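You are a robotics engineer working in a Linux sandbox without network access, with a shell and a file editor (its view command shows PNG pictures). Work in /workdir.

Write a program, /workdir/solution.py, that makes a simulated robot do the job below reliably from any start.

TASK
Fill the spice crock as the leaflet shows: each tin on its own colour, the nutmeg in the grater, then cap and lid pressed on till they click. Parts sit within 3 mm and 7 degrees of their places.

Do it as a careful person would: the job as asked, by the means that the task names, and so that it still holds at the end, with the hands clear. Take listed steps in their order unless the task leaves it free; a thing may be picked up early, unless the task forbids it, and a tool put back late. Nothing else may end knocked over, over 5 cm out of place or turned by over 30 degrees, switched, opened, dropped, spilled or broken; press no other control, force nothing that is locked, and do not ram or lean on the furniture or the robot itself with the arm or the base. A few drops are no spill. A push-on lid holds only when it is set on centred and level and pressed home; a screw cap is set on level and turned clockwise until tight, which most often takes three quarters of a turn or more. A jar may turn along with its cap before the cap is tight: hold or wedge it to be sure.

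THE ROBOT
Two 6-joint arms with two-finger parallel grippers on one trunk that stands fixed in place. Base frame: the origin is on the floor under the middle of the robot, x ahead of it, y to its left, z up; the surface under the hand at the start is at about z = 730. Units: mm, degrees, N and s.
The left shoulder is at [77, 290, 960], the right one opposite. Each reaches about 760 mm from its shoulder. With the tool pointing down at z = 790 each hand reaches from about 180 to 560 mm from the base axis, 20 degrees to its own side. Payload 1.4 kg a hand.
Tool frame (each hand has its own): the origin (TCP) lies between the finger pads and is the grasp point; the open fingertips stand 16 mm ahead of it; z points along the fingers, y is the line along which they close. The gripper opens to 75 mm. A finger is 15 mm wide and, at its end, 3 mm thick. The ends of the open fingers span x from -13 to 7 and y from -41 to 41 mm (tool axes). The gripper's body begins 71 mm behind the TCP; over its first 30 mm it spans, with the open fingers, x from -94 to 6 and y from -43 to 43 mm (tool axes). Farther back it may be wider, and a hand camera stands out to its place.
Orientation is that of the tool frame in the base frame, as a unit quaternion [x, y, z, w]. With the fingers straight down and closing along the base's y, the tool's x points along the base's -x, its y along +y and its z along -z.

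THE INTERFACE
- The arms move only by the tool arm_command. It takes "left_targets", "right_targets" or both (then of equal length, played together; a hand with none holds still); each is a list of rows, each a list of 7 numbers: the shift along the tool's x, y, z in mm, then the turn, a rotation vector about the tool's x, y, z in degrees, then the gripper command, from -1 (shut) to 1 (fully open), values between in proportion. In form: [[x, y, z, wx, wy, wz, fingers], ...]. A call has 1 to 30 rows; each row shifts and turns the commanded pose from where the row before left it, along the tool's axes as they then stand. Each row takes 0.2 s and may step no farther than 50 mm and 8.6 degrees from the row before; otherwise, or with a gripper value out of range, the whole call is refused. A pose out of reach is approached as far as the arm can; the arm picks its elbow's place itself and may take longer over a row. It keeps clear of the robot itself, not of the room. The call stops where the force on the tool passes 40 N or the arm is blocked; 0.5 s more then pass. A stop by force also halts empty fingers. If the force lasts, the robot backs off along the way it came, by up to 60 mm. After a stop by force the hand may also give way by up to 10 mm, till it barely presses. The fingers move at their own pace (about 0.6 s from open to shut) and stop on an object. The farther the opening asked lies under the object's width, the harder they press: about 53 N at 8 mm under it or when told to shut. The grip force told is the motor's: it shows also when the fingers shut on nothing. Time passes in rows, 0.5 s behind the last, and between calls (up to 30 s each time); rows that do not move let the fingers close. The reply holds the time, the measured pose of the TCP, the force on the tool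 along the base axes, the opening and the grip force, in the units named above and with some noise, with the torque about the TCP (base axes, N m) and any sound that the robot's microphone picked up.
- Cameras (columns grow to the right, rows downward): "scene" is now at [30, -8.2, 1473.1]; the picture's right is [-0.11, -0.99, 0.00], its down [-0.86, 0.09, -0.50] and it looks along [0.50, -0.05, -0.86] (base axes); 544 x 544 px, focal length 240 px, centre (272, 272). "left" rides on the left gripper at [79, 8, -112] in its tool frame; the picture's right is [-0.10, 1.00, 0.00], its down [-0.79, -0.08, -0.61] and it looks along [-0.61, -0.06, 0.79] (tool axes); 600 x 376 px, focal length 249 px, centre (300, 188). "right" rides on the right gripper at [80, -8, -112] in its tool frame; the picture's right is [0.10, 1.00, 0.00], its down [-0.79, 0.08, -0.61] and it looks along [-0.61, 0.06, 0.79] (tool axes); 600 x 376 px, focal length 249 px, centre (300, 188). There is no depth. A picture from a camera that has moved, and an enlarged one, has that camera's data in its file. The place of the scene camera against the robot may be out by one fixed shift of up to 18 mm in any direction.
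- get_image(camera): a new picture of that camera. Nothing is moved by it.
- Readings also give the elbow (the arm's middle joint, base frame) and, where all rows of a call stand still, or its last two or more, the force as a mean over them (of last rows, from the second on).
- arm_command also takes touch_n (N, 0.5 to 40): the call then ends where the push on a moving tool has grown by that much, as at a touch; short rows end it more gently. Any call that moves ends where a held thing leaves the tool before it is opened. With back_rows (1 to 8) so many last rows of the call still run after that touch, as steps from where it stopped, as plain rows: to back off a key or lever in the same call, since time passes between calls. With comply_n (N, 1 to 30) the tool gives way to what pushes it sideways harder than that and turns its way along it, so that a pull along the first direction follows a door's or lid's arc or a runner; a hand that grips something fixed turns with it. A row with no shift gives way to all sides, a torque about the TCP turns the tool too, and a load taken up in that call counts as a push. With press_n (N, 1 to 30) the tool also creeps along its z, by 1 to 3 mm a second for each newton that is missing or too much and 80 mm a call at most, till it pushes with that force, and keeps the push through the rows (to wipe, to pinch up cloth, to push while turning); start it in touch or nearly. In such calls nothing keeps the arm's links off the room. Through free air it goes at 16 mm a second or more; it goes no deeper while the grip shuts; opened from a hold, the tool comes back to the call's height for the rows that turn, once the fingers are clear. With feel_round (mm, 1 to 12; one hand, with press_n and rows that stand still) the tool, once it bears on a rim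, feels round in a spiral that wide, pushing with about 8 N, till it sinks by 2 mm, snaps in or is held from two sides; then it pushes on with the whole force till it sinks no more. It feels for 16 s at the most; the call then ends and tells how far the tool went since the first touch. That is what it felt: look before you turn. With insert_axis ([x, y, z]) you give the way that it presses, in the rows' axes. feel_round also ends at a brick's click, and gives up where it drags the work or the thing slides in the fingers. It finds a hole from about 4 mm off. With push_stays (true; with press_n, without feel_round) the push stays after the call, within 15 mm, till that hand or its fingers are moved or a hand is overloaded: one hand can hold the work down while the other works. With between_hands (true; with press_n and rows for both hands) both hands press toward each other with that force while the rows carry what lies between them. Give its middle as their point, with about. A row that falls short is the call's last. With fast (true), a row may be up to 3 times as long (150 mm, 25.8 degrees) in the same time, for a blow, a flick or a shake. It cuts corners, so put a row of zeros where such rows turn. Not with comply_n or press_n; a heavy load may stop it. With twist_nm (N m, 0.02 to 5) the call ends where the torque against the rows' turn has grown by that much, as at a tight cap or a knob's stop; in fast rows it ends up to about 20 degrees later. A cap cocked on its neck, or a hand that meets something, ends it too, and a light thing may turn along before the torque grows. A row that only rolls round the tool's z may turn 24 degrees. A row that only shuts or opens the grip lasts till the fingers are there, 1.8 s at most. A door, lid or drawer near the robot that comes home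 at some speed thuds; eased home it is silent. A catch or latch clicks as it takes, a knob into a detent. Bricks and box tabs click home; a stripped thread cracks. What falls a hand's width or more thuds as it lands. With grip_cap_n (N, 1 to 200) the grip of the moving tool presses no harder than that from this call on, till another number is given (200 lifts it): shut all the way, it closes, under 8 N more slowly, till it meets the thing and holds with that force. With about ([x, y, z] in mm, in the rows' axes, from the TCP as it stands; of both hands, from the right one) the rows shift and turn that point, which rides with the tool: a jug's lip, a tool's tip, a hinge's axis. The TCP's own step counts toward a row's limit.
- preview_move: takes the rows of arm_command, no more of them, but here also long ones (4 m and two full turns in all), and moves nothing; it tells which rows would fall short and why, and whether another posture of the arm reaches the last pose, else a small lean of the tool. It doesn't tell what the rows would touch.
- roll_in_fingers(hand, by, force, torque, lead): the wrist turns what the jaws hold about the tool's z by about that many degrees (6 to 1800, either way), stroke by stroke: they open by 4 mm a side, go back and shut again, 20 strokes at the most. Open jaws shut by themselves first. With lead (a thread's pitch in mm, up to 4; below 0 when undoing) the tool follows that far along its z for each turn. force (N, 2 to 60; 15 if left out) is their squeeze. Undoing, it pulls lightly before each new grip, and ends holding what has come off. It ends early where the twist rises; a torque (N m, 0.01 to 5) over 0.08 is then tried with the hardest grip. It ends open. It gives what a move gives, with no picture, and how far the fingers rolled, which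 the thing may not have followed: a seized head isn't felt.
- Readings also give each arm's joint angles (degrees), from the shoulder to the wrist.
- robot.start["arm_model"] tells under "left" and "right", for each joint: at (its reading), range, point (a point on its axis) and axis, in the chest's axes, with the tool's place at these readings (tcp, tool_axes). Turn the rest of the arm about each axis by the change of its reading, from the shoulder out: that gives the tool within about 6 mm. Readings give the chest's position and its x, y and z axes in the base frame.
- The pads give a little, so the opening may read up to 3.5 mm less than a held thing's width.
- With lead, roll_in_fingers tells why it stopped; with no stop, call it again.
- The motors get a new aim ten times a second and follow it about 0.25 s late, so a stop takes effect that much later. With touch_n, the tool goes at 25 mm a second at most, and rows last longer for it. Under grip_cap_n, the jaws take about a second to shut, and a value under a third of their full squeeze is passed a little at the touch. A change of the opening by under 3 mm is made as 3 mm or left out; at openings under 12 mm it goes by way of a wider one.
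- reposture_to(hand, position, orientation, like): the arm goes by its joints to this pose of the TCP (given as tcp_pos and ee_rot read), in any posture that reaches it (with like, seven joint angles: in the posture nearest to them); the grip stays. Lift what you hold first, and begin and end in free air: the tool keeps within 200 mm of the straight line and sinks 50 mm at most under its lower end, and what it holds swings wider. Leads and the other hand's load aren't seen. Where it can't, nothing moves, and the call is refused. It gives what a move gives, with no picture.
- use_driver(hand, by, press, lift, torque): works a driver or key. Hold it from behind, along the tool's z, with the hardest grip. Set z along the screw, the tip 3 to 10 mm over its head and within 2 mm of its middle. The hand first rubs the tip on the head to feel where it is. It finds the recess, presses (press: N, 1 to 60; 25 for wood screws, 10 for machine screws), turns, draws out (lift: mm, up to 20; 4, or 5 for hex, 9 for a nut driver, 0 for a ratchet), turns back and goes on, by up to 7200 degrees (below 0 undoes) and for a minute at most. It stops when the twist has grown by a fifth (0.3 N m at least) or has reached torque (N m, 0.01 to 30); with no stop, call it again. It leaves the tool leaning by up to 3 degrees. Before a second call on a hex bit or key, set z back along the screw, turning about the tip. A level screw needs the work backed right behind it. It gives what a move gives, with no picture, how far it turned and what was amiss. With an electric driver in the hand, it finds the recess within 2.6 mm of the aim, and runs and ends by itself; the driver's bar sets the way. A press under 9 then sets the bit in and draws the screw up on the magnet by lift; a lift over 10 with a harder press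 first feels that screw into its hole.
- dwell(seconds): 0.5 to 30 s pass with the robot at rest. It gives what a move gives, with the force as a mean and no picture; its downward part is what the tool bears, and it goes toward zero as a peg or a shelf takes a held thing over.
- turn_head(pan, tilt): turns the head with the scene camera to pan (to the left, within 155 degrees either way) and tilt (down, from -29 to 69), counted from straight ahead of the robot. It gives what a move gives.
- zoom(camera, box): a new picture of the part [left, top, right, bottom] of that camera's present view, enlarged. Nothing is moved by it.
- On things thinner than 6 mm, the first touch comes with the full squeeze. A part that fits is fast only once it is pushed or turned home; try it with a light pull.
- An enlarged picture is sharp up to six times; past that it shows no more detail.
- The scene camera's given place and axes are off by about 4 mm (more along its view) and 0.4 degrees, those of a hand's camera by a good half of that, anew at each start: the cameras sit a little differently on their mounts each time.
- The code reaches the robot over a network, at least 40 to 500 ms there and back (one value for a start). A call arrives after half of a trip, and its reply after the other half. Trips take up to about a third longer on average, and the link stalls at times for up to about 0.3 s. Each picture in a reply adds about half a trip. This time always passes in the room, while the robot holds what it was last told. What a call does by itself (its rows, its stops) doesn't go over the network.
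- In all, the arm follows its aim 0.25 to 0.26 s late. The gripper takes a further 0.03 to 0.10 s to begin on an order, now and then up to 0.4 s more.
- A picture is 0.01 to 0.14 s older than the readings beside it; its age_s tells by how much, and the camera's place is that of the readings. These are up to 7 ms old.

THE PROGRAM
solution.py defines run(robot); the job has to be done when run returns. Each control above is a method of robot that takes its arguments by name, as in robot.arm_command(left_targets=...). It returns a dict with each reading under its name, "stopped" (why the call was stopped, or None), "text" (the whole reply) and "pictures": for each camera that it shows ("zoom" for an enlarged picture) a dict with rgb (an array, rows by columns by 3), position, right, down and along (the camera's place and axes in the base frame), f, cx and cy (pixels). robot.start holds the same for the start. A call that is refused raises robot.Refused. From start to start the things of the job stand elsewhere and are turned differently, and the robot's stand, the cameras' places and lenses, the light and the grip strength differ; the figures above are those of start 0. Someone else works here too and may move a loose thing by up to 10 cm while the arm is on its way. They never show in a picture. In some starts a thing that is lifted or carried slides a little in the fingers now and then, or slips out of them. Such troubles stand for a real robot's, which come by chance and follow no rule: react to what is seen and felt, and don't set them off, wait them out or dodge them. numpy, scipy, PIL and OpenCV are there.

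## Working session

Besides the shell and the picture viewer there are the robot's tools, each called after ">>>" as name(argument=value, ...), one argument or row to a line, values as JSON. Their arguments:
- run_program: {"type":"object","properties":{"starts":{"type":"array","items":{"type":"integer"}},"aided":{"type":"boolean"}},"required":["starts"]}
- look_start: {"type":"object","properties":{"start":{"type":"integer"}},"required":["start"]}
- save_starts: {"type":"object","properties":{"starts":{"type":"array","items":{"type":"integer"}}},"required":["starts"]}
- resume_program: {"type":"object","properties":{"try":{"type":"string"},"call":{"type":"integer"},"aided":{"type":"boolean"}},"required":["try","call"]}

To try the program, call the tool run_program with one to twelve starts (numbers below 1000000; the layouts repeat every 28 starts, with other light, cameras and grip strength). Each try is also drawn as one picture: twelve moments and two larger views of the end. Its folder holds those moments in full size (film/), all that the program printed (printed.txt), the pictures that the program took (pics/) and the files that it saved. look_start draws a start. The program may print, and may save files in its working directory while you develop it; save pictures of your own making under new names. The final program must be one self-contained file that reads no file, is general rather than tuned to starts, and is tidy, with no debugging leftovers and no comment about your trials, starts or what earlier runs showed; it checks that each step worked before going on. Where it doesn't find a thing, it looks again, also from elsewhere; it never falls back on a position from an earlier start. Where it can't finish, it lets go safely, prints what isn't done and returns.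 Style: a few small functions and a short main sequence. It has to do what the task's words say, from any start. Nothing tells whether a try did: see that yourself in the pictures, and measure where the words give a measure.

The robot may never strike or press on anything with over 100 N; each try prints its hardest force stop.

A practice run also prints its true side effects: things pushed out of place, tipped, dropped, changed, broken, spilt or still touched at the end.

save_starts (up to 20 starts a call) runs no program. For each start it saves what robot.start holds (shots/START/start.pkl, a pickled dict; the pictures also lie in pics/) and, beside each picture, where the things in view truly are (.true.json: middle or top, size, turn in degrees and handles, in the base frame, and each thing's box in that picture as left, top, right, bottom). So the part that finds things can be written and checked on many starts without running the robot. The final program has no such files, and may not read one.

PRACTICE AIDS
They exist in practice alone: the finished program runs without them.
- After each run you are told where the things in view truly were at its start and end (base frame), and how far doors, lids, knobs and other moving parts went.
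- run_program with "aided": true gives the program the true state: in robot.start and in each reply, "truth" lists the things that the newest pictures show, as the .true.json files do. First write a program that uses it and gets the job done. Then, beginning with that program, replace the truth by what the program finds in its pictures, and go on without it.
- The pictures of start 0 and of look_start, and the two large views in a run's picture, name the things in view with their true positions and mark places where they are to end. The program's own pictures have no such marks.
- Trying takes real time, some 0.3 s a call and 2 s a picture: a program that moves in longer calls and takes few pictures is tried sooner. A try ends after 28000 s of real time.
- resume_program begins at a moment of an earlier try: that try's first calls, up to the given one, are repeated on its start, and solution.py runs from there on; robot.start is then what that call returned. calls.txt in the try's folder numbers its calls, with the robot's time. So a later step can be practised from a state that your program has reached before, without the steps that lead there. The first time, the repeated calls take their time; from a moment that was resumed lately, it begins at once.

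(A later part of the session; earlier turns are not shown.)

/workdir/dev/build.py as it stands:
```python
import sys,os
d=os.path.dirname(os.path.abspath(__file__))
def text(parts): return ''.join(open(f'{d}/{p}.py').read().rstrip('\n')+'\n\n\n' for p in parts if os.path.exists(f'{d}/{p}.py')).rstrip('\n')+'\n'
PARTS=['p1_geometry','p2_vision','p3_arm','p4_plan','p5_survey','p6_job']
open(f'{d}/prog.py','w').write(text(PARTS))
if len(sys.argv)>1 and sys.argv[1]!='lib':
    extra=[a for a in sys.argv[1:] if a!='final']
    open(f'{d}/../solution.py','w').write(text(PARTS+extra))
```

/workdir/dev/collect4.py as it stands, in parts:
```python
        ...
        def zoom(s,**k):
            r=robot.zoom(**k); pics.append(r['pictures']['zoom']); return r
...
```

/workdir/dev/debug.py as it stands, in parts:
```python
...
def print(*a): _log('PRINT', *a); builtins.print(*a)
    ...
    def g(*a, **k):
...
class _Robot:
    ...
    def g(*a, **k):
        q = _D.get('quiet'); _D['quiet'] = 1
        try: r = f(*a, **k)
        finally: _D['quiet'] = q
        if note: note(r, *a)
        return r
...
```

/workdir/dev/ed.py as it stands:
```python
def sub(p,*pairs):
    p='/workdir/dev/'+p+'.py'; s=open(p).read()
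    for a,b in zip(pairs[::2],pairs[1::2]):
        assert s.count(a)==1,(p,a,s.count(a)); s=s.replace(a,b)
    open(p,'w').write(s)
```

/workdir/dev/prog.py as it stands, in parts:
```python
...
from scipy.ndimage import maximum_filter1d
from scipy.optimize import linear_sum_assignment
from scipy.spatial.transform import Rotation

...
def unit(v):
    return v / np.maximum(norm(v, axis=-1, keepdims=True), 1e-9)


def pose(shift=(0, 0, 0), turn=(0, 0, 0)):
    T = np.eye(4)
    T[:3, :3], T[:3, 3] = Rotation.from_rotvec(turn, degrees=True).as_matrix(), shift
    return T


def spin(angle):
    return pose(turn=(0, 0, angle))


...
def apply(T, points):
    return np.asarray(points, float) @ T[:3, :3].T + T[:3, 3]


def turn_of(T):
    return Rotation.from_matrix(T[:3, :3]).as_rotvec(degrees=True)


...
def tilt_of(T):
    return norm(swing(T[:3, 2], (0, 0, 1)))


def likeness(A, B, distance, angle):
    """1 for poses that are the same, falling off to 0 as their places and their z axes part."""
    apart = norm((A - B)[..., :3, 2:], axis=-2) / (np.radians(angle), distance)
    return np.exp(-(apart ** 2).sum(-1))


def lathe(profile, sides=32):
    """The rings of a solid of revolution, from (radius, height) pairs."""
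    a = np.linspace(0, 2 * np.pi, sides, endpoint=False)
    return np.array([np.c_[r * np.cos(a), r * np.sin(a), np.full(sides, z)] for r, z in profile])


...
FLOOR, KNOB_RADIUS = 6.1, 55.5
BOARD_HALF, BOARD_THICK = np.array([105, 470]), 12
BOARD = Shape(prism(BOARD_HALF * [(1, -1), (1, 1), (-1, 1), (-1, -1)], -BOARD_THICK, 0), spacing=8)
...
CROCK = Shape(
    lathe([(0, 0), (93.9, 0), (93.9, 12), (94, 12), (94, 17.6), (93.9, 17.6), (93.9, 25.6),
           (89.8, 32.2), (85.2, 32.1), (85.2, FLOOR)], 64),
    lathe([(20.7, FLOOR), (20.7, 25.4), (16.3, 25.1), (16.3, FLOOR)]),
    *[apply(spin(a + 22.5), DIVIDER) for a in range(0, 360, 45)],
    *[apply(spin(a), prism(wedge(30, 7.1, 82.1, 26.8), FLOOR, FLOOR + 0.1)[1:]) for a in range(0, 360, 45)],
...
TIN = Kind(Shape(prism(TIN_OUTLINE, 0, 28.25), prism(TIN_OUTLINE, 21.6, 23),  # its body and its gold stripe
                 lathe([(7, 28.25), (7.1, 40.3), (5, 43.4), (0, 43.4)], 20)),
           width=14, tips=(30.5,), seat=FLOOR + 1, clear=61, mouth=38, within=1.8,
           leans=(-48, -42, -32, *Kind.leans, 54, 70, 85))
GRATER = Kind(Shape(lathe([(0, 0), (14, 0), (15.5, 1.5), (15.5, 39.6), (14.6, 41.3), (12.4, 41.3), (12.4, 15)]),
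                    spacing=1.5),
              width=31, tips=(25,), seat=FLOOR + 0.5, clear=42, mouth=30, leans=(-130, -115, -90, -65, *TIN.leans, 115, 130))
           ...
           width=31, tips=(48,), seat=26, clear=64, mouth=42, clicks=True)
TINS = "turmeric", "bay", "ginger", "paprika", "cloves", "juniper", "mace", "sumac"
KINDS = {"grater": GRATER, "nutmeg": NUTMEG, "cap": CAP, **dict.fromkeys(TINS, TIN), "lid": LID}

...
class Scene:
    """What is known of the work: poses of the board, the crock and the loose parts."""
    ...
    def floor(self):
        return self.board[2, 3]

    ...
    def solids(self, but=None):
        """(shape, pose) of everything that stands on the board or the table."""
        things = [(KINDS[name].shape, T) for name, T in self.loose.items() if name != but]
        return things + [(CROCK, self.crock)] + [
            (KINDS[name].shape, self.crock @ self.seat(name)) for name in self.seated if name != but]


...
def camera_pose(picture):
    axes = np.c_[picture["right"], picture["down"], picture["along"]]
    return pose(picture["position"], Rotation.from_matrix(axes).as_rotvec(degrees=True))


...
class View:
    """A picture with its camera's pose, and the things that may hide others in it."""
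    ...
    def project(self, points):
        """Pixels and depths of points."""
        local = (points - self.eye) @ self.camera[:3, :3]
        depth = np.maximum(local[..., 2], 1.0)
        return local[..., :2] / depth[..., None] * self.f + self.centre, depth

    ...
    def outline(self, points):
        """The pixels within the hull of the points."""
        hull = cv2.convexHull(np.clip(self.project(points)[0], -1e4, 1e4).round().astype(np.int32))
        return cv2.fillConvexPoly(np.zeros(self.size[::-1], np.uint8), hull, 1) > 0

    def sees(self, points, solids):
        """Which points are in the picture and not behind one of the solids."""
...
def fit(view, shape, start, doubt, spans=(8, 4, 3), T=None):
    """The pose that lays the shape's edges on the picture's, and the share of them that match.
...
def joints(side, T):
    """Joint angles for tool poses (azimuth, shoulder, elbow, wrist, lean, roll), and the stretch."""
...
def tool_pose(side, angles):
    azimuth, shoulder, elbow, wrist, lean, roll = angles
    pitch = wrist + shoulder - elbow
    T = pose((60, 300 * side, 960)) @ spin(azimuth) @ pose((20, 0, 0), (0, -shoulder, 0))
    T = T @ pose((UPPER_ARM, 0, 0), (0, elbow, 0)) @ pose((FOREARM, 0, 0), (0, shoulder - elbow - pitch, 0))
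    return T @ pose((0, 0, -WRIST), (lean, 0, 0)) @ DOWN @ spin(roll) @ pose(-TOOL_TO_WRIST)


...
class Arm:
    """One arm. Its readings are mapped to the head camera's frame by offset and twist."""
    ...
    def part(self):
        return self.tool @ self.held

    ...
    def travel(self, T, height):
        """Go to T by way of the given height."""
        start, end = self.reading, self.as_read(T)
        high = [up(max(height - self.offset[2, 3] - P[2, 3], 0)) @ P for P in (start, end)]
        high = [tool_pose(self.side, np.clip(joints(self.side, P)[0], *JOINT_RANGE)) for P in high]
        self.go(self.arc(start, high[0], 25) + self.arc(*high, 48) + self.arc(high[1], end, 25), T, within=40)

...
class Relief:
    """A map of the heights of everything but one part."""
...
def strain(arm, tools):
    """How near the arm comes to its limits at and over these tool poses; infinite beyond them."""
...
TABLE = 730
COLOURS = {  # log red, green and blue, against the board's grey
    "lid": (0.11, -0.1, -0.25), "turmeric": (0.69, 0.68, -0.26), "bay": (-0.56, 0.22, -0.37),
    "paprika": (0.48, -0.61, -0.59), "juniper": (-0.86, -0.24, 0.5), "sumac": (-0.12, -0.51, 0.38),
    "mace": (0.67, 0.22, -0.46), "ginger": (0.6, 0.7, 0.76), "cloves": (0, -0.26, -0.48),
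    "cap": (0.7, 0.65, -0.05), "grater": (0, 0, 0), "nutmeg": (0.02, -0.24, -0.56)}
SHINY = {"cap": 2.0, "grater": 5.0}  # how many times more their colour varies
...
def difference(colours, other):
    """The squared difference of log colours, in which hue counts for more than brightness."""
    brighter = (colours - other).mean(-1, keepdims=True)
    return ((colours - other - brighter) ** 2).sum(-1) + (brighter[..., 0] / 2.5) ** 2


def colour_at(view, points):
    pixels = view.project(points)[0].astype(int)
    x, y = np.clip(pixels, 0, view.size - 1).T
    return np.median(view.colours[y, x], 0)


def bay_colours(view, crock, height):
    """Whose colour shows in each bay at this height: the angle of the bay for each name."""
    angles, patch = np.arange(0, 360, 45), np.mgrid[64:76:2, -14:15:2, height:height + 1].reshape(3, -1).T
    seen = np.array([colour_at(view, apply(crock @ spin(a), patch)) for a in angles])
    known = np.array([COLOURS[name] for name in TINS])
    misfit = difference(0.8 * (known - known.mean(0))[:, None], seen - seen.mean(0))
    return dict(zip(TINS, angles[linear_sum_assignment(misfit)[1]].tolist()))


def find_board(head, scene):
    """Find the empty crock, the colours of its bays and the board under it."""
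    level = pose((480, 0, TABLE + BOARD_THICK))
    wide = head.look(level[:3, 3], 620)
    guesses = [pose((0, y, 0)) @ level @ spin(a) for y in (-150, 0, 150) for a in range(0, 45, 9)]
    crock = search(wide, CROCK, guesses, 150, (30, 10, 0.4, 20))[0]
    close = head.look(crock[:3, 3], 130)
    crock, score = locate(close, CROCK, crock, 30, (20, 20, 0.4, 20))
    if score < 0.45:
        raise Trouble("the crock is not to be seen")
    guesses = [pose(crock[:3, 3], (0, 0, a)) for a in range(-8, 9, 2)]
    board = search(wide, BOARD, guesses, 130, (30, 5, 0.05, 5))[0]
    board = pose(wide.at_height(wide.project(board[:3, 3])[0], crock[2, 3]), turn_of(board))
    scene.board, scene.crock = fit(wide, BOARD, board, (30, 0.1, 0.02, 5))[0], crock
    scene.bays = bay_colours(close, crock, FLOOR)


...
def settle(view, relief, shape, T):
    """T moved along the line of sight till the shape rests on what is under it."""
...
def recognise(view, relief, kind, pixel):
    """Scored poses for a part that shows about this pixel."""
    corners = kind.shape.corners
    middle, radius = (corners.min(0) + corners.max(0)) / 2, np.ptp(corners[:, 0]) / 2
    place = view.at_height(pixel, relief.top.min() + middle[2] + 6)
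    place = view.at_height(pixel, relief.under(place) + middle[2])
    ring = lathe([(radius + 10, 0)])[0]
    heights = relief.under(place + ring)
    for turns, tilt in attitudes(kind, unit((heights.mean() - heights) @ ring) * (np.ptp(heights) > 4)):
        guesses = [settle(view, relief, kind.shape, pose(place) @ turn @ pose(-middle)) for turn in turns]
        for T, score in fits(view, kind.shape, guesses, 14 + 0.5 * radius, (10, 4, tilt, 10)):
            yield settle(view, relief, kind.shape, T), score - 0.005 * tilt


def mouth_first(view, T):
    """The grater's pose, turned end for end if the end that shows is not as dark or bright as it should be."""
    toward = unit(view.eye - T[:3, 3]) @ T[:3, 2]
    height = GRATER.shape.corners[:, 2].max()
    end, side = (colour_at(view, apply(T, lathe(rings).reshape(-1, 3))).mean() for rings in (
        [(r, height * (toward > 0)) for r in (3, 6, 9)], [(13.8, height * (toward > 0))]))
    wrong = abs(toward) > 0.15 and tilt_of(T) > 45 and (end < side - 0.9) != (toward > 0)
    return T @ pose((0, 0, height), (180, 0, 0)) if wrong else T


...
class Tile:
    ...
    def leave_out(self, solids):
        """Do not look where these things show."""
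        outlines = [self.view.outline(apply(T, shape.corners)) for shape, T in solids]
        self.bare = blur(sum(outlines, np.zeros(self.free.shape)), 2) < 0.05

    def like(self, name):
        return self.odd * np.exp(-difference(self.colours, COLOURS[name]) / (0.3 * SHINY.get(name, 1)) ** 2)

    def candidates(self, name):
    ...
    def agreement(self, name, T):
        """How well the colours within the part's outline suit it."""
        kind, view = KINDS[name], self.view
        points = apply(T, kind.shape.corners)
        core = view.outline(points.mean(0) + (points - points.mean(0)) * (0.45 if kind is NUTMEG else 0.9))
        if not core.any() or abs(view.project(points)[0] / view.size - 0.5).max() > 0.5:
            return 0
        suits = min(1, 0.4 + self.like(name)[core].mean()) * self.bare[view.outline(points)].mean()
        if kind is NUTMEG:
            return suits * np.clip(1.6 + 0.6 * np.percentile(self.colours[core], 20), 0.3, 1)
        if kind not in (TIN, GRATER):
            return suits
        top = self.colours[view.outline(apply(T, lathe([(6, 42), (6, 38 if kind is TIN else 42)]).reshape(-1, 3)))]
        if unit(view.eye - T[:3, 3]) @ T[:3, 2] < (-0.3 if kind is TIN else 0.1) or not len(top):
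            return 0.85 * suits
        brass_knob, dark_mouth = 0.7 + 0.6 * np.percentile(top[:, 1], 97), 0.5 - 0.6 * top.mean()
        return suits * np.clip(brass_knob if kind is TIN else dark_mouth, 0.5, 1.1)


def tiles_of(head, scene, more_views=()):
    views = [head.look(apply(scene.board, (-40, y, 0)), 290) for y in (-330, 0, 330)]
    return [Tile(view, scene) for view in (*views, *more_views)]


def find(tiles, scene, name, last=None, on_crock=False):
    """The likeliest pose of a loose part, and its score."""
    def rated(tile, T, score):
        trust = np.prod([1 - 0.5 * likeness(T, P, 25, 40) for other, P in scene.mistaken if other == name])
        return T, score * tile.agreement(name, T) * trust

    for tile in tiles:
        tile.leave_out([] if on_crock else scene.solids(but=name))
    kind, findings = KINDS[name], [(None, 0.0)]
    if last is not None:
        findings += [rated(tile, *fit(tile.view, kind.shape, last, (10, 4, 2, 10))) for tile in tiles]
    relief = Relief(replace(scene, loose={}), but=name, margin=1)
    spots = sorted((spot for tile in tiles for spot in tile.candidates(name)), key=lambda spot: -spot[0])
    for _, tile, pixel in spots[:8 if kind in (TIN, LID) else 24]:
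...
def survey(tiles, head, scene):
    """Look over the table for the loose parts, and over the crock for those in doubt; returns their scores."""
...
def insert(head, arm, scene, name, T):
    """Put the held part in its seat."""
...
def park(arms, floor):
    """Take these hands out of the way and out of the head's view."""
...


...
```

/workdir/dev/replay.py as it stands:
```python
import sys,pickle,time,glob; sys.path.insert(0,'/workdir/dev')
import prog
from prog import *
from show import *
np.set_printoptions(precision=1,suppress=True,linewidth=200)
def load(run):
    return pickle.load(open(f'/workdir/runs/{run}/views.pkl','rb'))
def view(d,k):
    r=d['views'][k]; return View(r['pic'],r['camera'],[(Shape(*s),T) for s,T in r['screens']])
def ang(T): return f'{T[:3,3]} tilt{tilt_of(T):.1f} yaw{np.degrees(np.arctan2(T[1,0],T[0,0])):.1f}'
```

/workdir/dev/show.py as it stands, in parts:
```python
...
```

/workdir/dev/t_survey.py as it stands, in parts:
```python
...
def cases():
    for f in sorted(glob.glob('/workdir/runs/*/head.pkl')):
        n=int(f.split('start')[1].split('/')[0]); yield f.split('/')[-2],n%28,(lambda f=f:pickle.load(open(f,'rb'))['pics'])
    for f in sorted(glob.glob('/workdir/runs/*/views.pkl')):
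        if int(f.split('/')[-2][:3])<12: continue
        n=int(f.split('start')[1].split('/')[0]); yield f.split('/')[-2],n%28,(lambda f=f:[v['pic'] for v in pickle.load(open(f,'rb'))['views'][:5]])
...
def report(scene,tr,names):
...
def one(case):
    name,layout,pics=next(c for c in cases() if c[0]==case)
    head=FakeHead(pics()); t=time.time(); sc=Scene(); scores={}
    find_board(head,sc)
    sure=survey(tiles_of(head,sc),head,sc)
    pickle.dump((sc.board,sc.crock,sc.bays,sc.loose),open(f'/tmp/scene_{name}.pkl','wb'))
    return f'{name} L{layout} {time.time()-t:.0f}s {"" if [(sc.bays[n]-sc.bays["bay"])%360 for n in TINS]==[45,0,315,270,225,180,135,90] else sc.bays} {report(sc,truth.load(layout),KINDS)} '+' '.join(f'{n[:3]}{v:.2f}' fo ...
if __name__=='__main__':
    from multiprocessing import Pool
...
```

```bash
cd /workdir; cat > solution.py <<'E'
import sys, pickle; sys.path.insert(0,'/workdir/dev')
from prog import *
def run(robot):
    arms=Arm(robot,'left',1),Arm(robot,'right',-1)
    park(arms,TABLE)
    out=[]; f=open('log.txt','w')
    arm=arms[0]
    arm.travel(tool_pose(1,[46,55,81,40,0,0]),900)
    def probe(q):
        a=joints(1,arm.reading)[0]
        path=[arm.reading]+[tool_pose(1,x) for x in np.linspace(a,q,13)[1:]]
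        rows=[[float(v) for v in (*(inv(p)@n)[:3,3],*turn_of(inv(p)@n),0.3)] for p,n in zip(path,path[1:])]
        try: t=robot.preview_move(left_targets=rows)['text']
        except robot.Refused as e: t='REF '+str(e)
        print(q,t[:400].replace('\n',' '),file=f); out.append((q,a,t))
    probe([46,32,81,14,-27,-38]); probe([49,36,87,19,-28,-39]); probe([51,38,92,24,-31,-41])
    for q4 in (-5,5,15,25):
        for q5 in (-60,-40,-20,0,20,40,60):
            for q6 in (-100,-70,-40,0,40,70,100):
                probe([46,55,81,q4,q5,q6])
    for q4 in (45,90,120,145):
        for q5 in (-70,-50,50,70):
            for q6 in (-100,-50,0,50,100):
                probe([46,55,81,q4,q5,q6])
    pickle.dump(out,open('probe.pkl','wb'))
E
```

```text
(no output)
```

>>> run_program(
  starts=[26],
  aided=true,
)

```text
start 26: the program ran to its end; ended at 119 s after 282 calls; force stops 0; side effects: none; picture: runs/020_start26/film.png
truly, at the start (base frame, mm): round spice crock middle [472.0, -12.0, 759.0], turned -90.0 degrees; paprika wedge tin middle [389.0, -328.0, 764.0], turned 81.0 degrees; ginger wedge tin middle [526.0, -346.0, 764.0], turned -150.0 degrees; bay wedge tin middle [330.0, -235.0, 752.0], turned -138.0 degrees; turmeric wedge tin middle [527.0, -171.0, 764.0], turned 170.0 degrees; sumac wedge tin middle [354.0, -469.0, 761.0], turned -112.0 degrees; mace wedge tin middle [525.0, -264.0, 764.0], turned 135.0 degrees; juniper wedge tin middle [527.0, -438.0, 764.0], turned -170.0 degrees; cloves wedge tin middle [428.0, -172.0, 764.0], turned 160.0 degrees; nutmeg grater middle [340.0, 466.0, 746.0], turned -95.0 degrees; whole nutmeg middle [436.0, 448.0, 752.0], turned 97.0 degrees; grater cap middle [543.0, 401.0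, 749.0], turned -20.0 degrees; spice crock lid middle [476.0, 210.0, 775.0], turned -90.0 degrees; grey work board middle [476.0, -12.0, 738.0], turned -90.0 degrees
truly, at the end (base frame, mm): round spice crock middle [472.0, -12.0, 759.0], turned -90.0 degrees; paprika wedge tin middle [389.0, -328.0, 764.0], turned 81.0 degrees; ginger wedge tin middle [526.0, -346.0, 764.0], turned -150.0 degrees; bay wedge tin middle [330.0, -235.0, 752.0], turned -138.0 degrees; turmeric wedge tin middle [527.0, -171.0, 764.0], turned 170.0 degrees; sumac wedge tin middle [354.0, -469.0, 761.0], turned -112.0 degrees; mace wedge tin middle [525.0, -264.0, 764.0], turned 135.0 degrees; juniper wedge tin middle [527.0, -438.0, 764.0], turned -170.0 degrees; cloves wedge tin middle [428.0, -172.0, 764.0], turned 160.0 degrees; nutmeg grater middle [340.0, 466.0, 746.0], turned -95.0 degrees; whole nutmeg middle [436.0, 448.0, 752.0], turned 97.0 degrees; grater cap middle [543.0, 401.0, 749.0], turned -20.0 degrees; spice crock lid middle [476.0, 210.0, 775.0], turned -90.0 degrees
```

```bash
cd /workdir; head -4 runs/020_start26/log.txt | cut -c1-420; python3 - <<'E'
import pickle,re,collections
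o=pickle.load(open('runs/020_start26/probe.pkl','rb'))
c=collections.Counter(re.sub(r'[-\d.]+','#',t)[:200] for q,a,t in o)
for k,v in c.most_common(8): print(v,k)
E
```

```text
[46, 32, 81, 14, -27, -38] every row is in reach
[49, 36, 87, 19, -28, -39] every row is in reach
[51, 38, 92, 24, -31, -41] every row is in reach
[46, 55, 81, -5, -60, -100] every row is in reach
279 every row is in reach
```

```bash
cd /workdir; cat > solution.py <<'E'
def run(robot):
    print(robot.start['text'][:700])
    robot.get_image(camera='left'); robot.zoom(camera='scene',box=[0,130,200,330])
    print(robot.dwell(seconds=1)['text'][:500])
E
```

```text
(no output)
```

>>> resume_program(
  try="runs/019_start26",
  call=132,
  aided=true,
)

```text
start 26: the program ran to its end; ended at 360 s after 3 calls; force stops 0; side effects: sb grater is still touched; picture: runs/021_start26/film.png
truly, at the start (base frame, mm): round spice crock middle [472.0, -12.0, 759.0], turned -90.0 degrees; paprika wedge tin middle [389.0, -328.0, 764.0], turned 81.0 degrees; ginger wedge tin middle [526.0, -346.0, 764.0], turned -150.0 degrees; bay wedge tin middle [330.0, -235.0, 752.0], turned -138.0 degrees; turmeric wedge tin middle [527.0, -171.0, 764.0], turned 170.0 degrees; sumac wedge tin middle [354.0, -469.0, 761.0], turned -112.0 degrees; mace wedge tin middle [525.0, -264.0, 764.0], turned 135.0 degrees; juniper wedge tin middle [527.0, -438.0, 764.0], turned -170.0 degrees; cloves wedge tin middle [428.0, -172.0, 764.0], turned 160.0 degrees; nutmeg grater middle [340.0, 466.0, 746.0], turned -95.0 degrees; whole nutmeg middle [436.0, 448.0, 752.0], turned 97.0 degrees; grater cap middle [543.0, 401.0, 749.0], turned -20.0 degrees; spice crock lid middle [476.0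, 210.0, 775.0], turned -90.0 degrees; grey work board middle [476.0, -12.0, 738.0], turned -90.0 degrees
truly, at the end (base frame, mm): round spice crock middle [472.0, -12.0, 759.0], turned -90.0 degrees; paprika wedge tin middle [389.0, -328.0, 764.0], turned 81.0 degrees; ginger wedge tin middle [526.0, -346.0, 764.0], turned -150.0 degrees; bay wedge tin middle [330.0, -235.0, 752.0], turned -138.0 degrees; turmeric wedge tin middle [527.0, -171.0, 764.0], turned 170.0 degrees; sumac wedge tin middle [354.0, -469.0, 761.0], turned -112.0 degrees; mace wedge tin middle [525.0, -264.0, 764.0], turned 135.0 degrees; juniper wedge tin middle [527.0, -438.0, 764.0], turned -170.0 degrees; cloves wedge tin middle [428.0, -172.0, 764.0], turned 160.0 degrees; nutmeg grater middle [311.0, 405.0, 746.0], turned -175.0 degrees; whole nutmeg middle [436.0, 448.0, 752.0], turned 97.0 degrees; grater cap middle [543.0, 401.0, 749.0], turned -20.0 degrees; spice crock lid middle [494.0, 188.0, 775.0], turned -89.0 degrees
time: 356.3
left_tcp_pos: [309.3, 411.5, 770.5]
left_ee_rot: [0.921, -0.13, 0.36, 0.076]
left_force: [0.0, 0.9, -2.4]
left_wrist_torque: [-0.05, -0.02, -0.05]
left_width: 50.7
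left_grip_force: 0.0
left_joint angles: [-54.9, 31.4, 0.0, 158.0, -23.1, 48.7, 114.2]
left_elbow: [150.9, 428.9, 1184.8]
left hand out of reach, approached as far as the arm can: row 1 (row 1: the arm can't take that pose from this posture; short by 1.0 mm and 6.0 degrees)
right_tcp_pos: [144.8, -555.2, 999.3]
right_ee_rot: [0.266, 0.964, -0.002, 0.002]
right_force: [-0.4, 0.4, -0.5]
right_wrist_torque: [0.01, 0.0, -0.03]
right_width: 60.0
right_grip_force: 0.0
right_joint angles: [-66.2, 6.7, 0.0, 93.1, 80.0, 89.9, -3
time: 359.3
left_tcp_pos: [309.3, 411.6, 770.5]
left_ee_rot: [0.921, -0.13, 0.36, 0.076]
left_force: [0.8, 0.5, -3.0]
left_mean force: [-0.34, 0.73, -2.47]
left_wrist_torque: [-0.02, -0.04, -0.11]
left_width: 50.7
left_grip_force: 0.0
left_joint angles: [-54.9, 31.4, 0.0, 158.1, -23.1, 48.7, 114.2]
left_elbow: [150.9, 428.9, 1184.8]
right_tcp_pos: [144.8, -555.2, 999.3]
right_ee_rot: [0.266, 0.964, -0.002, 0.002]
right_force: [-0.3, 0.7, -0.4]
right_mean force: [-0.03, -0.23, 0.19]
right_wrist_t
```

```bash
cd /workdir
cd dev; python3 - <<'E'
from ed import sub
sub('p1_geometry','from scipy.optimize import linear_sum_assignment\n','',
'''TINS = "turmeric", "bay", "ginger", "paprika", "cloves", "juniper", "mace", "sumac"
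''','''TINS = "turmeric", "bay", "ginger", "paprika", "cloves", "juniper", "mace", "sumac"  # clockwise round the crock
''')
sub('p5_survey',
'''    "lid": (0.11, -0.1, -0.25), "turmeric": (0.69, 0.68, -0.26), "bay": (-0.56, 0.22, -0.37),
    "paprika": (0.48, -0.61, -0.59), "juniper": (-0.86, -0.24, 0.5), "sumac": (-0.12, -0.51, 0.38),
    "mace": (0.67, 0.22, -0.46), "ginger": (0.6, 0.7, 0.76), "cloves": (0, -0.26, -0.48),
''','''    "lid": (0.11, -0.1, -0.25), "turmeric": (0.7, 0.68, -0.28), "bay": (-0.45, 0.18, -0.44),
    "paprika": (0.52, -0.57, -0.62), "juniper": (-0.86, -0.43, 0.21), "sumac": (-0.11, -0.58, 0.2),
    "mace": (0.67, 0.07, -0.64), "ginger": (0.75, 0.77, 0.73), "cloves": (0.05, -0.26, -0.53),
''',
'''def bay_colours(view, crock, height):
    """Whose colour shows in each bay at this height: the angle of the bay for each name."""
    angles, patch = np.arange(0, 360, 45), np.mgrid[64:76:2, -14:15:2, height:height + 1].reshape(3, -1).T
    seen = np.array([colour_at(view, apply(crock @ spin(a), patch)) for a in angles])
    known = np.array([COLOURS[name] for name in TINS])
    misfit = difference(0.8 * (known - known.mean(0))[:, None], seen - seen.mean(0))
    return dict(zip(TINS, angles[linear_sum_assignment(misfit)[1]].tolist()))
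''','''def find_bays(view, crock):
    """The angle of each tin's bay, by the colours on the empty crock's floor."""
    patch = np.mgrid[40:60:2, -6:7:2, FLOOR + 1:FLOOR + 2].reshape(3, -1).T
    patches = [apply(crock @ spin(-45 * i), patch) for i in range(8)]
    seen = np.array([colour_at(view, points[view.sees(points, [(CROCK, crock)])]) for points in patches])
    known = np.array([COLOURS[name] for name in TINS])
    misfits = [difference(0.6 * (known - known.mean(0)), np.roll(seen - seen.mean(0), -i, 0)).sum() for i in range(8)]
    return {name: -45 * (np.argmin(misfits) + i) for i, name in enumerate(TINS)}
''',
'''    scene.bays = bay_colours(close, crock, FLOOR)''','''    scene.bays = find_bays(close, crock)''',
'''    """The grater's pose, turned end for end if the end that shows is not as dark or bright as it should be."""
    toward = unit(view.eye - T[:3, 3]) @ T[:3, 2]
    height = GRATER.shape.corners[:, 2].max()
    end, side = (colour_at(view, apply(T, lathe(rings).reshape(-1, 3))).mean() for rings in (
        [(r, height * (toward > 0)) for r in (3, 6, 9)], [(13.8, height * (toward > 0))]))
    wrong = abs(toward) > 0.15 and tilt_of(T) > 45 and (end < side - 0.9) != (toward > 0)
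    return T @ pose((0, 0, height), (180, 0, 0)) if wrong else T
''','''    """The lying grater's pose, turned end for end if its holes show at what was taken for the mouth."""
    height, (x, y, _) = GRATER.shape.corners[:, 2].max(), apply(inv(T), view.eye)
    side = lathe([(GRATER.width / 2, z) for z in np.linspace(4, height - 4, 67)], 160)[:, :40]
    pixels = view.project(apply(T @ spin(np.degrees(np.arctan2(y, x)) - 45), side))[0]
    light = cv2.remap(view.colours, pixels.astype(np.float32), None, cv2.INTER_LINEAR).mean(2)
    holes = cv2.morphologyEx(light, cv2.MORPH_BLACKHAT, np.ones((7, 1))).mean(1)
    wrong = tilt_of(T) > 45 and holes[-22:-5].mean() > 1.2 * holes[5:22].mean()
    return T @ pose((0, 0, height), (180, 0, 0)) if wrong else T
''',
'''            yield settle(view, relief, kind.shape, T), score - 0.005 * tilt''','''            yield T, score - 0.005 * tilt''',
'''    def like(self, name):
        return self.odd * np.exp(-difference(self.colours, COLOURS[name]) / (0.3 * SHINY.get(name, 1)) ** 2)
''','''    def like(self, name, where=...):
        """How much these pixels look like the part."""
        apart = difference(self.colours[where], COLOURS[name])
        return self.odd[where] * np.exp(-apart / (0.3 * SHINY.get(name, 1)) ** 2)
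''',
'''        suits = min(1, 0.4 + self.like(name)[core].mean()) * self.bare[view.outline(points)].mean()
''','''        likes = {other: self.like(other, core).mean() + 1e-6 for other in (TINS if kind is TIN else [name])}
        suits = min(1, 0.4 + likes[name]) * likes[name] / max(likes.values()) * self.bare[view.outline(points)].mean()
''',
'''    def rated(tile, T, score):
        trust = np.prod([1 - 0.5 * likeness(T, P, 25, 40) for other, P in scene.mistaken if other == name])
        return T, score * tile.agreement(name, T) * trust

    for tile in tiles:
        tile.leave_out([] if on_crock else scene.solids(but=name))
    kind, findings = KINDS[name], [(None, 0.0)]
    if last is not None:
        findings += [rated(tile, *fit(tile.view, kind.shape, last, (10, 4, 2, 10))) for tile in tiles]
    relief = Relief(replace(scene, loose={}), but=name, margin=1)
''','''    kind, relief, findings = KINDS[name], Relief(replace(scene, loose={}), but=name, margin=1), [(None, 0.0)]

    def rated(tile, T, score):
        T = settle(tile.view, relief, kind.shape, mouth_first(tile.view, T) if kind is GRATER else T)
        trust = np.prod([1 - 0.5 * likeness(T, P, 25, 40) for other, P in scene.mistaken if other == name])
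        return T, score * tile.agreement(name, T) * trust

    for tile in tiles:
        tile.leave_out([] if on_crock else scene.solids(but=name))
    if last is not None:
        findings += [rated(tile, *fit(tile.view, kind.shape, last, (10, 4, 2, 10))) for tile in tiles]
''')
E
python3 build.py lib; cd ..; (OMP_NUM_THREADS=1 python3 dev/t_survey.py 017 013 2>&1 | cut -c1-250); cat dev/truth.py
```

```text
017_start31 L3 9s  [] 
017_start32 L4 22s  [] mac0.23 gin0.41 clo0.48 cap0.41
017_start33 L5 15s  [] jun0.39 gra0.46
017_start34 L6 13s  [] gra0.46
017_start35 L7 9s  [] 
017_start36 L8 17s  ['(ginger [ 521. -454.])'] nut0.49
017_start37 L9 15s  ['(nutmeg [564. 357.])'] lid0.50 jun0.50
017_start38 L10 9s  [] 
017_start39 L11 16s  [] clo0.45
017_start40 L12 16s  [] lid0.49 gra0.48
017_start41 L13 10s  [] 
017_start43 L15 13s  ['grater [-2.5 -0.2  1. ] dt7/0 dy0'] clo0.43
013_start0 L0 8s  [] 
013_start1 L1 9s  ['(nutmeg [632. 398.])'] pap0.50
013_start14 L14 9s  [] jun0.48
013_start2 L2 14s  [] pap0.46 jun0.42 cap0.47 nut0.31
import numpy as np,json,glob,pickle
NAMES={'nutmeg grater':'grater','whole nutmeg':'nutmeg','grater cap':'cap','spice crock lid':'lid','round spice crock':'crock','grey work board':'board','spice crock leaflet':'leaflet'}
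def short(n): return NAMES.get(n,n.split()[0] if 'wedge tin' in n else n)
def load(s):
    out={}
    for f in glob.glob(f'/workdir/shots/{s}/pics/*.true.json'):
        j=json.load(open(f)); j=j if isinstance(j,list) else j.get('things',j)
        for t in j: out[short(t['name'])]=t
    return out
```

```bash
cd /workdir; cat > dev/t_resurvey.py <<'E'
# re-run first survey of debug runs (018+) from the recorded pictures, report identity margins
from replay import *
import truth
from t_survey import report
from multiprocessing import Pool
class H:
    def __init__(s,pics): s.pics=list(pics)
    def look(s,*a):
        p=s.pics.pop(0) if len(s.pics)>1 else s.pics[0]; return View(p,camera_pose(p))
def one(run):
    n=int(run.split('start')[1]); sc=Scene()
    if glob.glob(f'/workdir/runs/{run}/head.pkl'): pics=pickle.load(open(f'/workdir/runs/{run}/head.pkl','rb'))['pics'][:5]; tr=truth.load(n%28)
    else:
        d=load(run); k=next(k for k,v in enumerate(d['views']) if 'scene' in v)
        pics=[d['views'][i]['pic'] for i in (0,1,k,k+1,k+2)]; tr=truth.load(n%28)
    h=H(pics+[pics[3]]); find_board(h,sc); tiles=tiles_of(h,sc); sure=survey(tiles,h,sc)
    rows=[]
    for name in TINS:
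        T=sc.loose.get(name)
        if T is None: continue
        t=min(tiles,key=lambda t:abs(t.view.project(T[:3,3])[0]/t.view.size-.5).max())
        p=apply(T,TIN.shape.corners); core=t.view.outline(p.mean(0)+(p-p.mean(0))*.9)
        l={o:t.like(o,core).mean() for o in TINS}; other=max((o for o in TINS if o!=name),key=l.get)
        if l[name]<2*l[other]: rows.append(f'{name}:{l[name]:.2f}/{other[:3]}{l[other]:.2f} t{tilt_of(T):.0f}')
    return f'{run} bay{sc.bays["bay"]%360} {report(sc,tr,KINDS)} '+' '.join(f'{n[:3]}{v:.2f}' for n,v in sure.items() if v<.4)+' || '+' '.join(rows)
if __name__=='__main__':
    runs=sorted(r.split('/')[-1] for r in glob.glob('/workdir/runs/*') if any(r.split('/')[-1].startswith(a) for a in sys.argv[1:]))
    with Pool(2) as p:
        for r in p.imap(one,runs): print(r,flush=True)
E
cd dev; OMP_NUM_THREADS=1 python3 t_resurvey.py 017 018 019 2>&1 | cut -c1-280
```

```text
017_start31 bay0 []  || 
017_start32 bay0 [] mac0.23 || mace:0.18/clo0.30 t0
017_start33 bay0 [] jun0.39 || 
017_start34 bay0 []  || 
017_start35 bay315 []  || 
017_start36 bay315 ['(ginger [ 521. -454.])']  || 
017_start37 bay0 ['(nutmeg [564. 357.])']  || mace:0.36/clo0.20 t1
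017_start38 bay0 []  || 
017_start39 bay0 []  || 
017_start40 bay315 []  || 
017_start41 bay315 []  || 
017_start43 bay0 ['grater [-2.5 -0.2  1. ] dt7/0 dy0']  || 
018_start0 bay0 []  || 
018_start14 bay315 []  || 
018_start2 bay315 [] nut0.35 || 
018_start3 bay0 []  || 
019_start16 bay0 ['nutmeg [-103.8 -698.2  -12. ] dt0/0 dy0'] nut0.33 || 
019_start17 bay0 ['(nutmeg [561. 414.])']  || 
019_start18 bay0 []  || 
019_start19 bay0 ['grater [-4.7 -2.6  1.5] dt9/0 dy0', '(cap [609. 304.])']  || 
019_start20 bay0 [] nut0.35 || 
019_start21 bay0 []  || 
019_start22 bay0 ['grater [-2.5 -1.3  1.3] dt8/0 dy0', 'nutmeg [ -41.4 -450.5   22.6] dt0/0 dy0'] jun0.39 nut0.36 || 
019_start23 bay0 []  || 
019_start24 bay315 []  || 
019_start25 bay0 []  || 
019_start26 bay0 []  || 
019_start27 bay0 []  || 
```

```bash
cd /workdir; python3 - <<'E'
import sys; sys.path.insert(0,'dev')
from replay import *
from PIL import Image
pics=pickle.load(open('runs/017_start32/head.pkl','rb'))['pics']
ims=[p['rgb'] for p in pics[2:5]]
for run in ('019_start16','019_start22'):
    d=load(run); k=next(k for k,v in enumerate(d['views']) if 'scene' in v)
    ims+=[d['views'][i]['pic']['rgb'] for i in (k,k+1,k+2)]
    print(d['views'][k+2]['truth'].get('nutmeg'))
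Image.fromarray(np.vstack([np.hstack(ims[i:i+3][::-1]) for i in (0,3,6)])).save('/tmp/g.png')
E
```

```text
{'name': 'whole nutmeg', 'centre': [413.0, 434.0, 752.0], 'size': [20.0, 20.0, 20.0], 'yaw': 61.0, 'tilt': 0, 'foot_top_z': [742.0, 762.0]}
{'name': 'whole nutmeg', 'centre': [481.0, 404.0, 752.0], 'size': [20.0, 20.0, 20.0], 'yaw': 4.0, 'tilt': 0, 'foot_top_z': [742.0, 762.0]}
```

View /tmp/g.png

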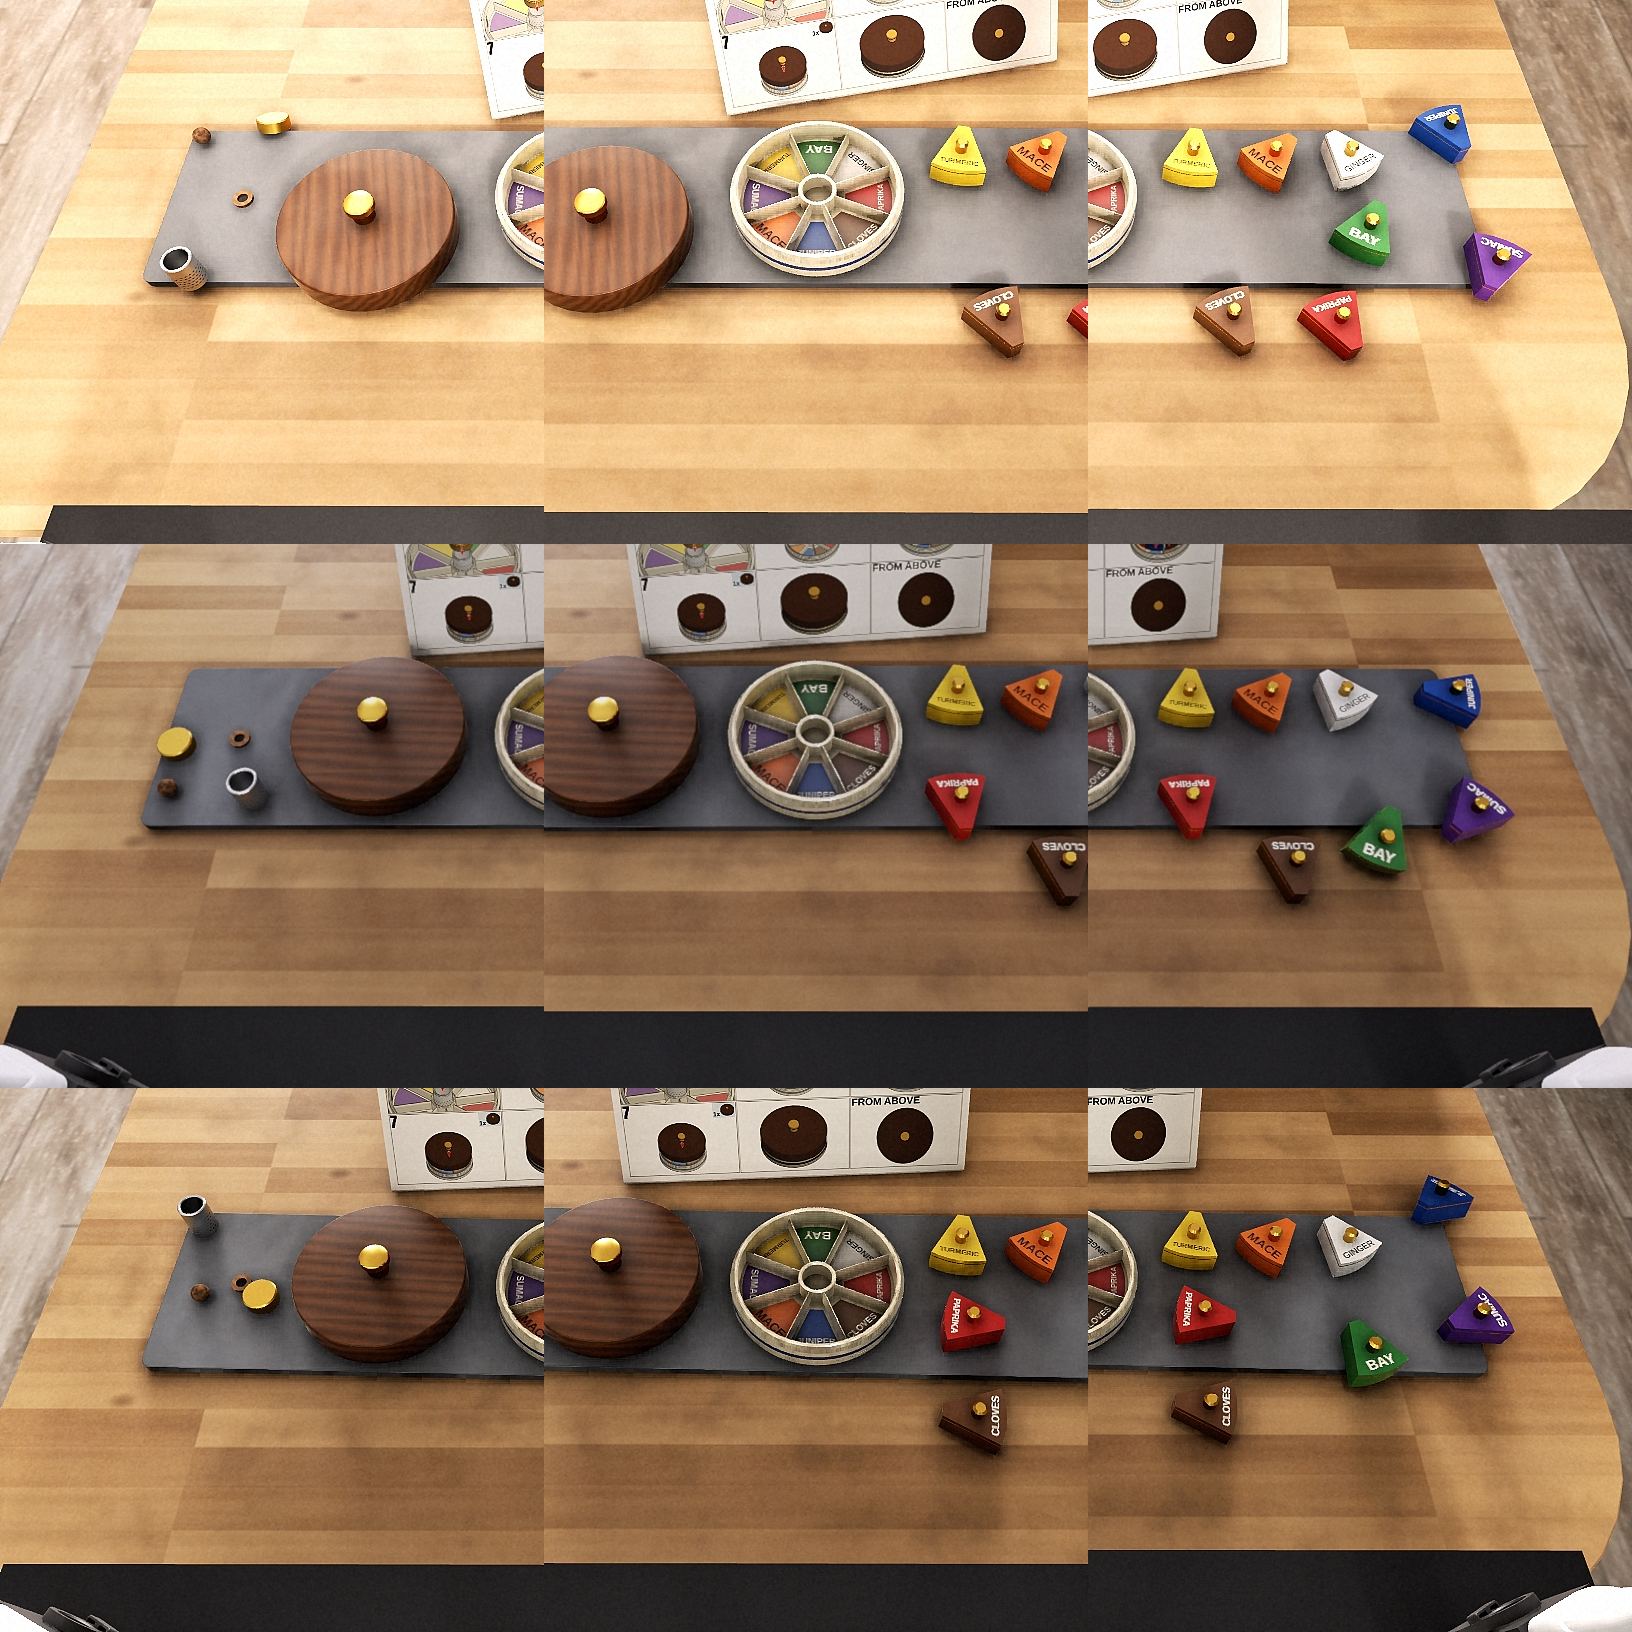

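```bash
cd /workdir/dev; cat > /tmp/col.py <<'E'
import sys; sys.path.insert(0,'/workdir/dev')
from replay import *
import truth
from t_resurvey import H
from multiprocessing import Pool
def one(run):
    n=int(run.split('start')[1]); sc=Scene()
    if glob.glob(f'/workdir/runs/{run}/head.pkl'): pics=pickle.load(open(f'/workdir/runs/{run}/head.pkl','rb'))['pics'][:5]
    else:
        d=load(run); k=next(k for k,v in enumerate(d['views']) if 'scene' in v)
        pics=[d['views'][i]['pic'] for i in (0,1,k,k+1,k+2)]
    h=H(pics+[pics[3]]); find_board(h,sc); tiles=tiles_of(h,sc); sure=survey(tiles,h,sc)
    return run,pics,sc.board,sc.crock,sc.bays,sc.loose,sure
if __name__=='__main__':
    runs=sorted(r.split('/')[-1] for r in glob.glob('/workdir/runs/*') if r.split('/')[-1][:3] in('017','018','019'))
    with Pool(2) as p: pickle.dump(p.map(one,runs),open('/tmp/first.pkl','wb'))
E
OMP_NUM_THREADS=1 python3 /tmp/col.py; cat > /tmp/col2.py <<'E'
import sys; sys.path.insert(0,'/workdir/dev')
from replay import *
from scipy.optimize import minimize
R=pickle.load(open('/tmp/first.pkl','rb')); rows=[]
for run,pics,board,crock,bays,loose,sure in R:
    vs=[View(p,camera_pose(p)) for p in pics[2:]]
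    for name in TINS+('lid',):
        T=loose[name]
        v=min(vs,key=lambda v:abs(v.project(T[:3,3])[0]/v.size-.5).max())
        rim=BOARD.points[BOARD.points[:,2]==0]; rim=rim[v.sees(apply(board,rim),[(CROCK,crock)])]
        grey=np.exp(colour_at(v,apply(board,rim*np.r_[1-12/BOARD_HALF,0])))-10
        p=apply(T,KINDS[name].shape.corners); core=v.outline(p.mean(0)+(p-p.mean(0))*.8)
        rows.append((run,name,grey,np.median(v.rgb[core],0),tilt_of(T)))
pickle.dump(rows,open('/tmp/cols.pkl','wb'))
for r in rows:
    if r[1]=='mace': print(r[0],r[2].round(),r[3],round(r[4]))
G=np.array([r[2] for r in rows]);C=np.array([r[3] for r in rows]);N=np.array([r[1] for r in rows]);up_=np.array([r[4]<10 for r in rows])
def ev(g,show=False):
    X=g(C)-g(G); M={n:X[(N==n)&up_].mean(0) for n in TINS}
    D=np.array([difference(X,M[n]) for n in TINS]).T; i=[k for k in range(len(N)) if N[k] in TINS]
    own=np.array([D[k,TINS.index(N[k])] for k in i]); oth=np.array([np.delete(D[k],TINS.index(N[k])).min() for k in i])
    r=np.sqrt(own/oth)
    if show: print({n:M[n].round(2).tolist() for n in TINS}, np.sqrt(own.mean()), [(rows[i[k]][0],N[i[k]],round(r[k],2),round(rows[i[k]][4])) for k in np.argsort(-r)[:5]])
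    return np.mean(r**2),r.max()
print(ev(lambda v:np.log(v+10),1))
for a in (5,10,20,40):
    print(a,[ (b,np.round(ev(lambda v:np.log((v+a)/(255+b-v))),3).tolist()) for b in (10,30,60,120,300)])
E
python3 /tmp/col2.py
```

```text
017_start31 [93. 86. 79.] [196. 100.  40.] 0
017_start32 [171. 159. 145.] [250. 153.  76.] 0
017_start33 [94. 90. 94.] [191.  98.  48.] 0
017_start34 [94. 86. 94.] [179.  87.  39.] 1
017_start35 [92. 86. 78.] [185.  92.  39.] 0
017_start36 [96. 88. 85.] [210.  97.  36.] 0
017_start37 [119. 118. 110.] [202. 118.  58.] 1
017_start38 [88. 81. 80.] [185.  93.  41.] 0
017_start39 [58. 49. 43.] [149.  59.  16.] 1
017_start40 [105. 100.  95.] [193. 104.  50.] 1
017_start41 [96. 87. 81.] [201.  99.  36.] 1
017_start43 [81. 75. 75.] [182.   86.   35.5] 0
018_start0 [104.  98.  99.] [205.  110.5  48. ] 1
018_start14 [122. 118. 116.] [222.  122.5  63. ] 1
018_start2 [103. 100.  92.] [194.5  91.5  35. ] 0
018_start3 [109. 106. 111.] [206. 119.  56.] 1
019_start16 [75. 71. 72.] [156.  70.  28.] 1
019_start17 [83. 71. 67.] [180.   79.5  29. ] 0
019_start18 [66. 57. 52.] [157.  66.  23.] 1
019_start19 [120. 114. 110.] [206. 113.  56.] 0
019_start20 [78. 72. 67.] [179.  75.  27.] 0
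019_start21 [97. 95. 99.] [209. 108.  56.] 0
019_start22 [75. 70. 64.] [179.  78.  26.] 1
019_start23 [114. 109. 107.] [220. 120.  61.] 0
019_start24 [ 94.  94. 101.] [204. 109.  56.] 1
019_start25 [85. 78. 72.] [198.  94.  41.] 0
019_start26 [88. 76. 73.] [189.  90.  34.] 0
019_start27 [111. 106. 107.] [214. 116.  51.] 1
{'turmeric': [0.68, 0.66, -0.29], 'bay': [-0.41, 0.2, -0.39], 'ginger': [0.75, 0.78, 0.76], 'paprika': [0.52, -0.55, -0.61], 'cloves': [0.05, -0.24, -0.5], 'juniper': [-0.77, -0.31, 0.29], 'mace': [0.66, 0.08, -0.63], 'sumac': [-0.09, -0.53, 0.22]} 0.09746625067018483 [('017_start43', np.str_('cloves'), np.float64(0.84), 90), ('017_start32', np.str_('mace'), np.float64(0.83), 0), ('018_start3', np.str_('paprika'), np.float64(0.54), 2), ('019_start20', np.str_('turmeric'), np.float64(0.51), 1), ('017_start32', np.str_('turmeric'), np.float64(0.49), 1)]
(np.float64(0.041306075601484006), np.float64(0.8373354897501976))
5 [(10, [0.032, 0.689]), (30, [0.023, 0.457]), (60, [0.021, 0.459]), (120, [0.023, 0.528]), (300, [0.029, 0.686])]
10 [(10, [0.034, 0.698]), (30, [0.024, 0.452]), (60, [0.021, 0.454]), (120, [0.021, 0.457]), (300, [0.026, 0.566])]
20 [(10, [0.038, 0.712]), (30, [0.027, 0.447]), (60, [0.021, 0.449]), (120, [0.02, 0.451]), (300, [0.022, 0.455])]
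40 [(10, [0.049, 0.731]), (30, [0.034, 0.531]), (60, [0.026, 0.457]), (120, [0.021, 0.445]), (300, [0.02, 0.448])]
```

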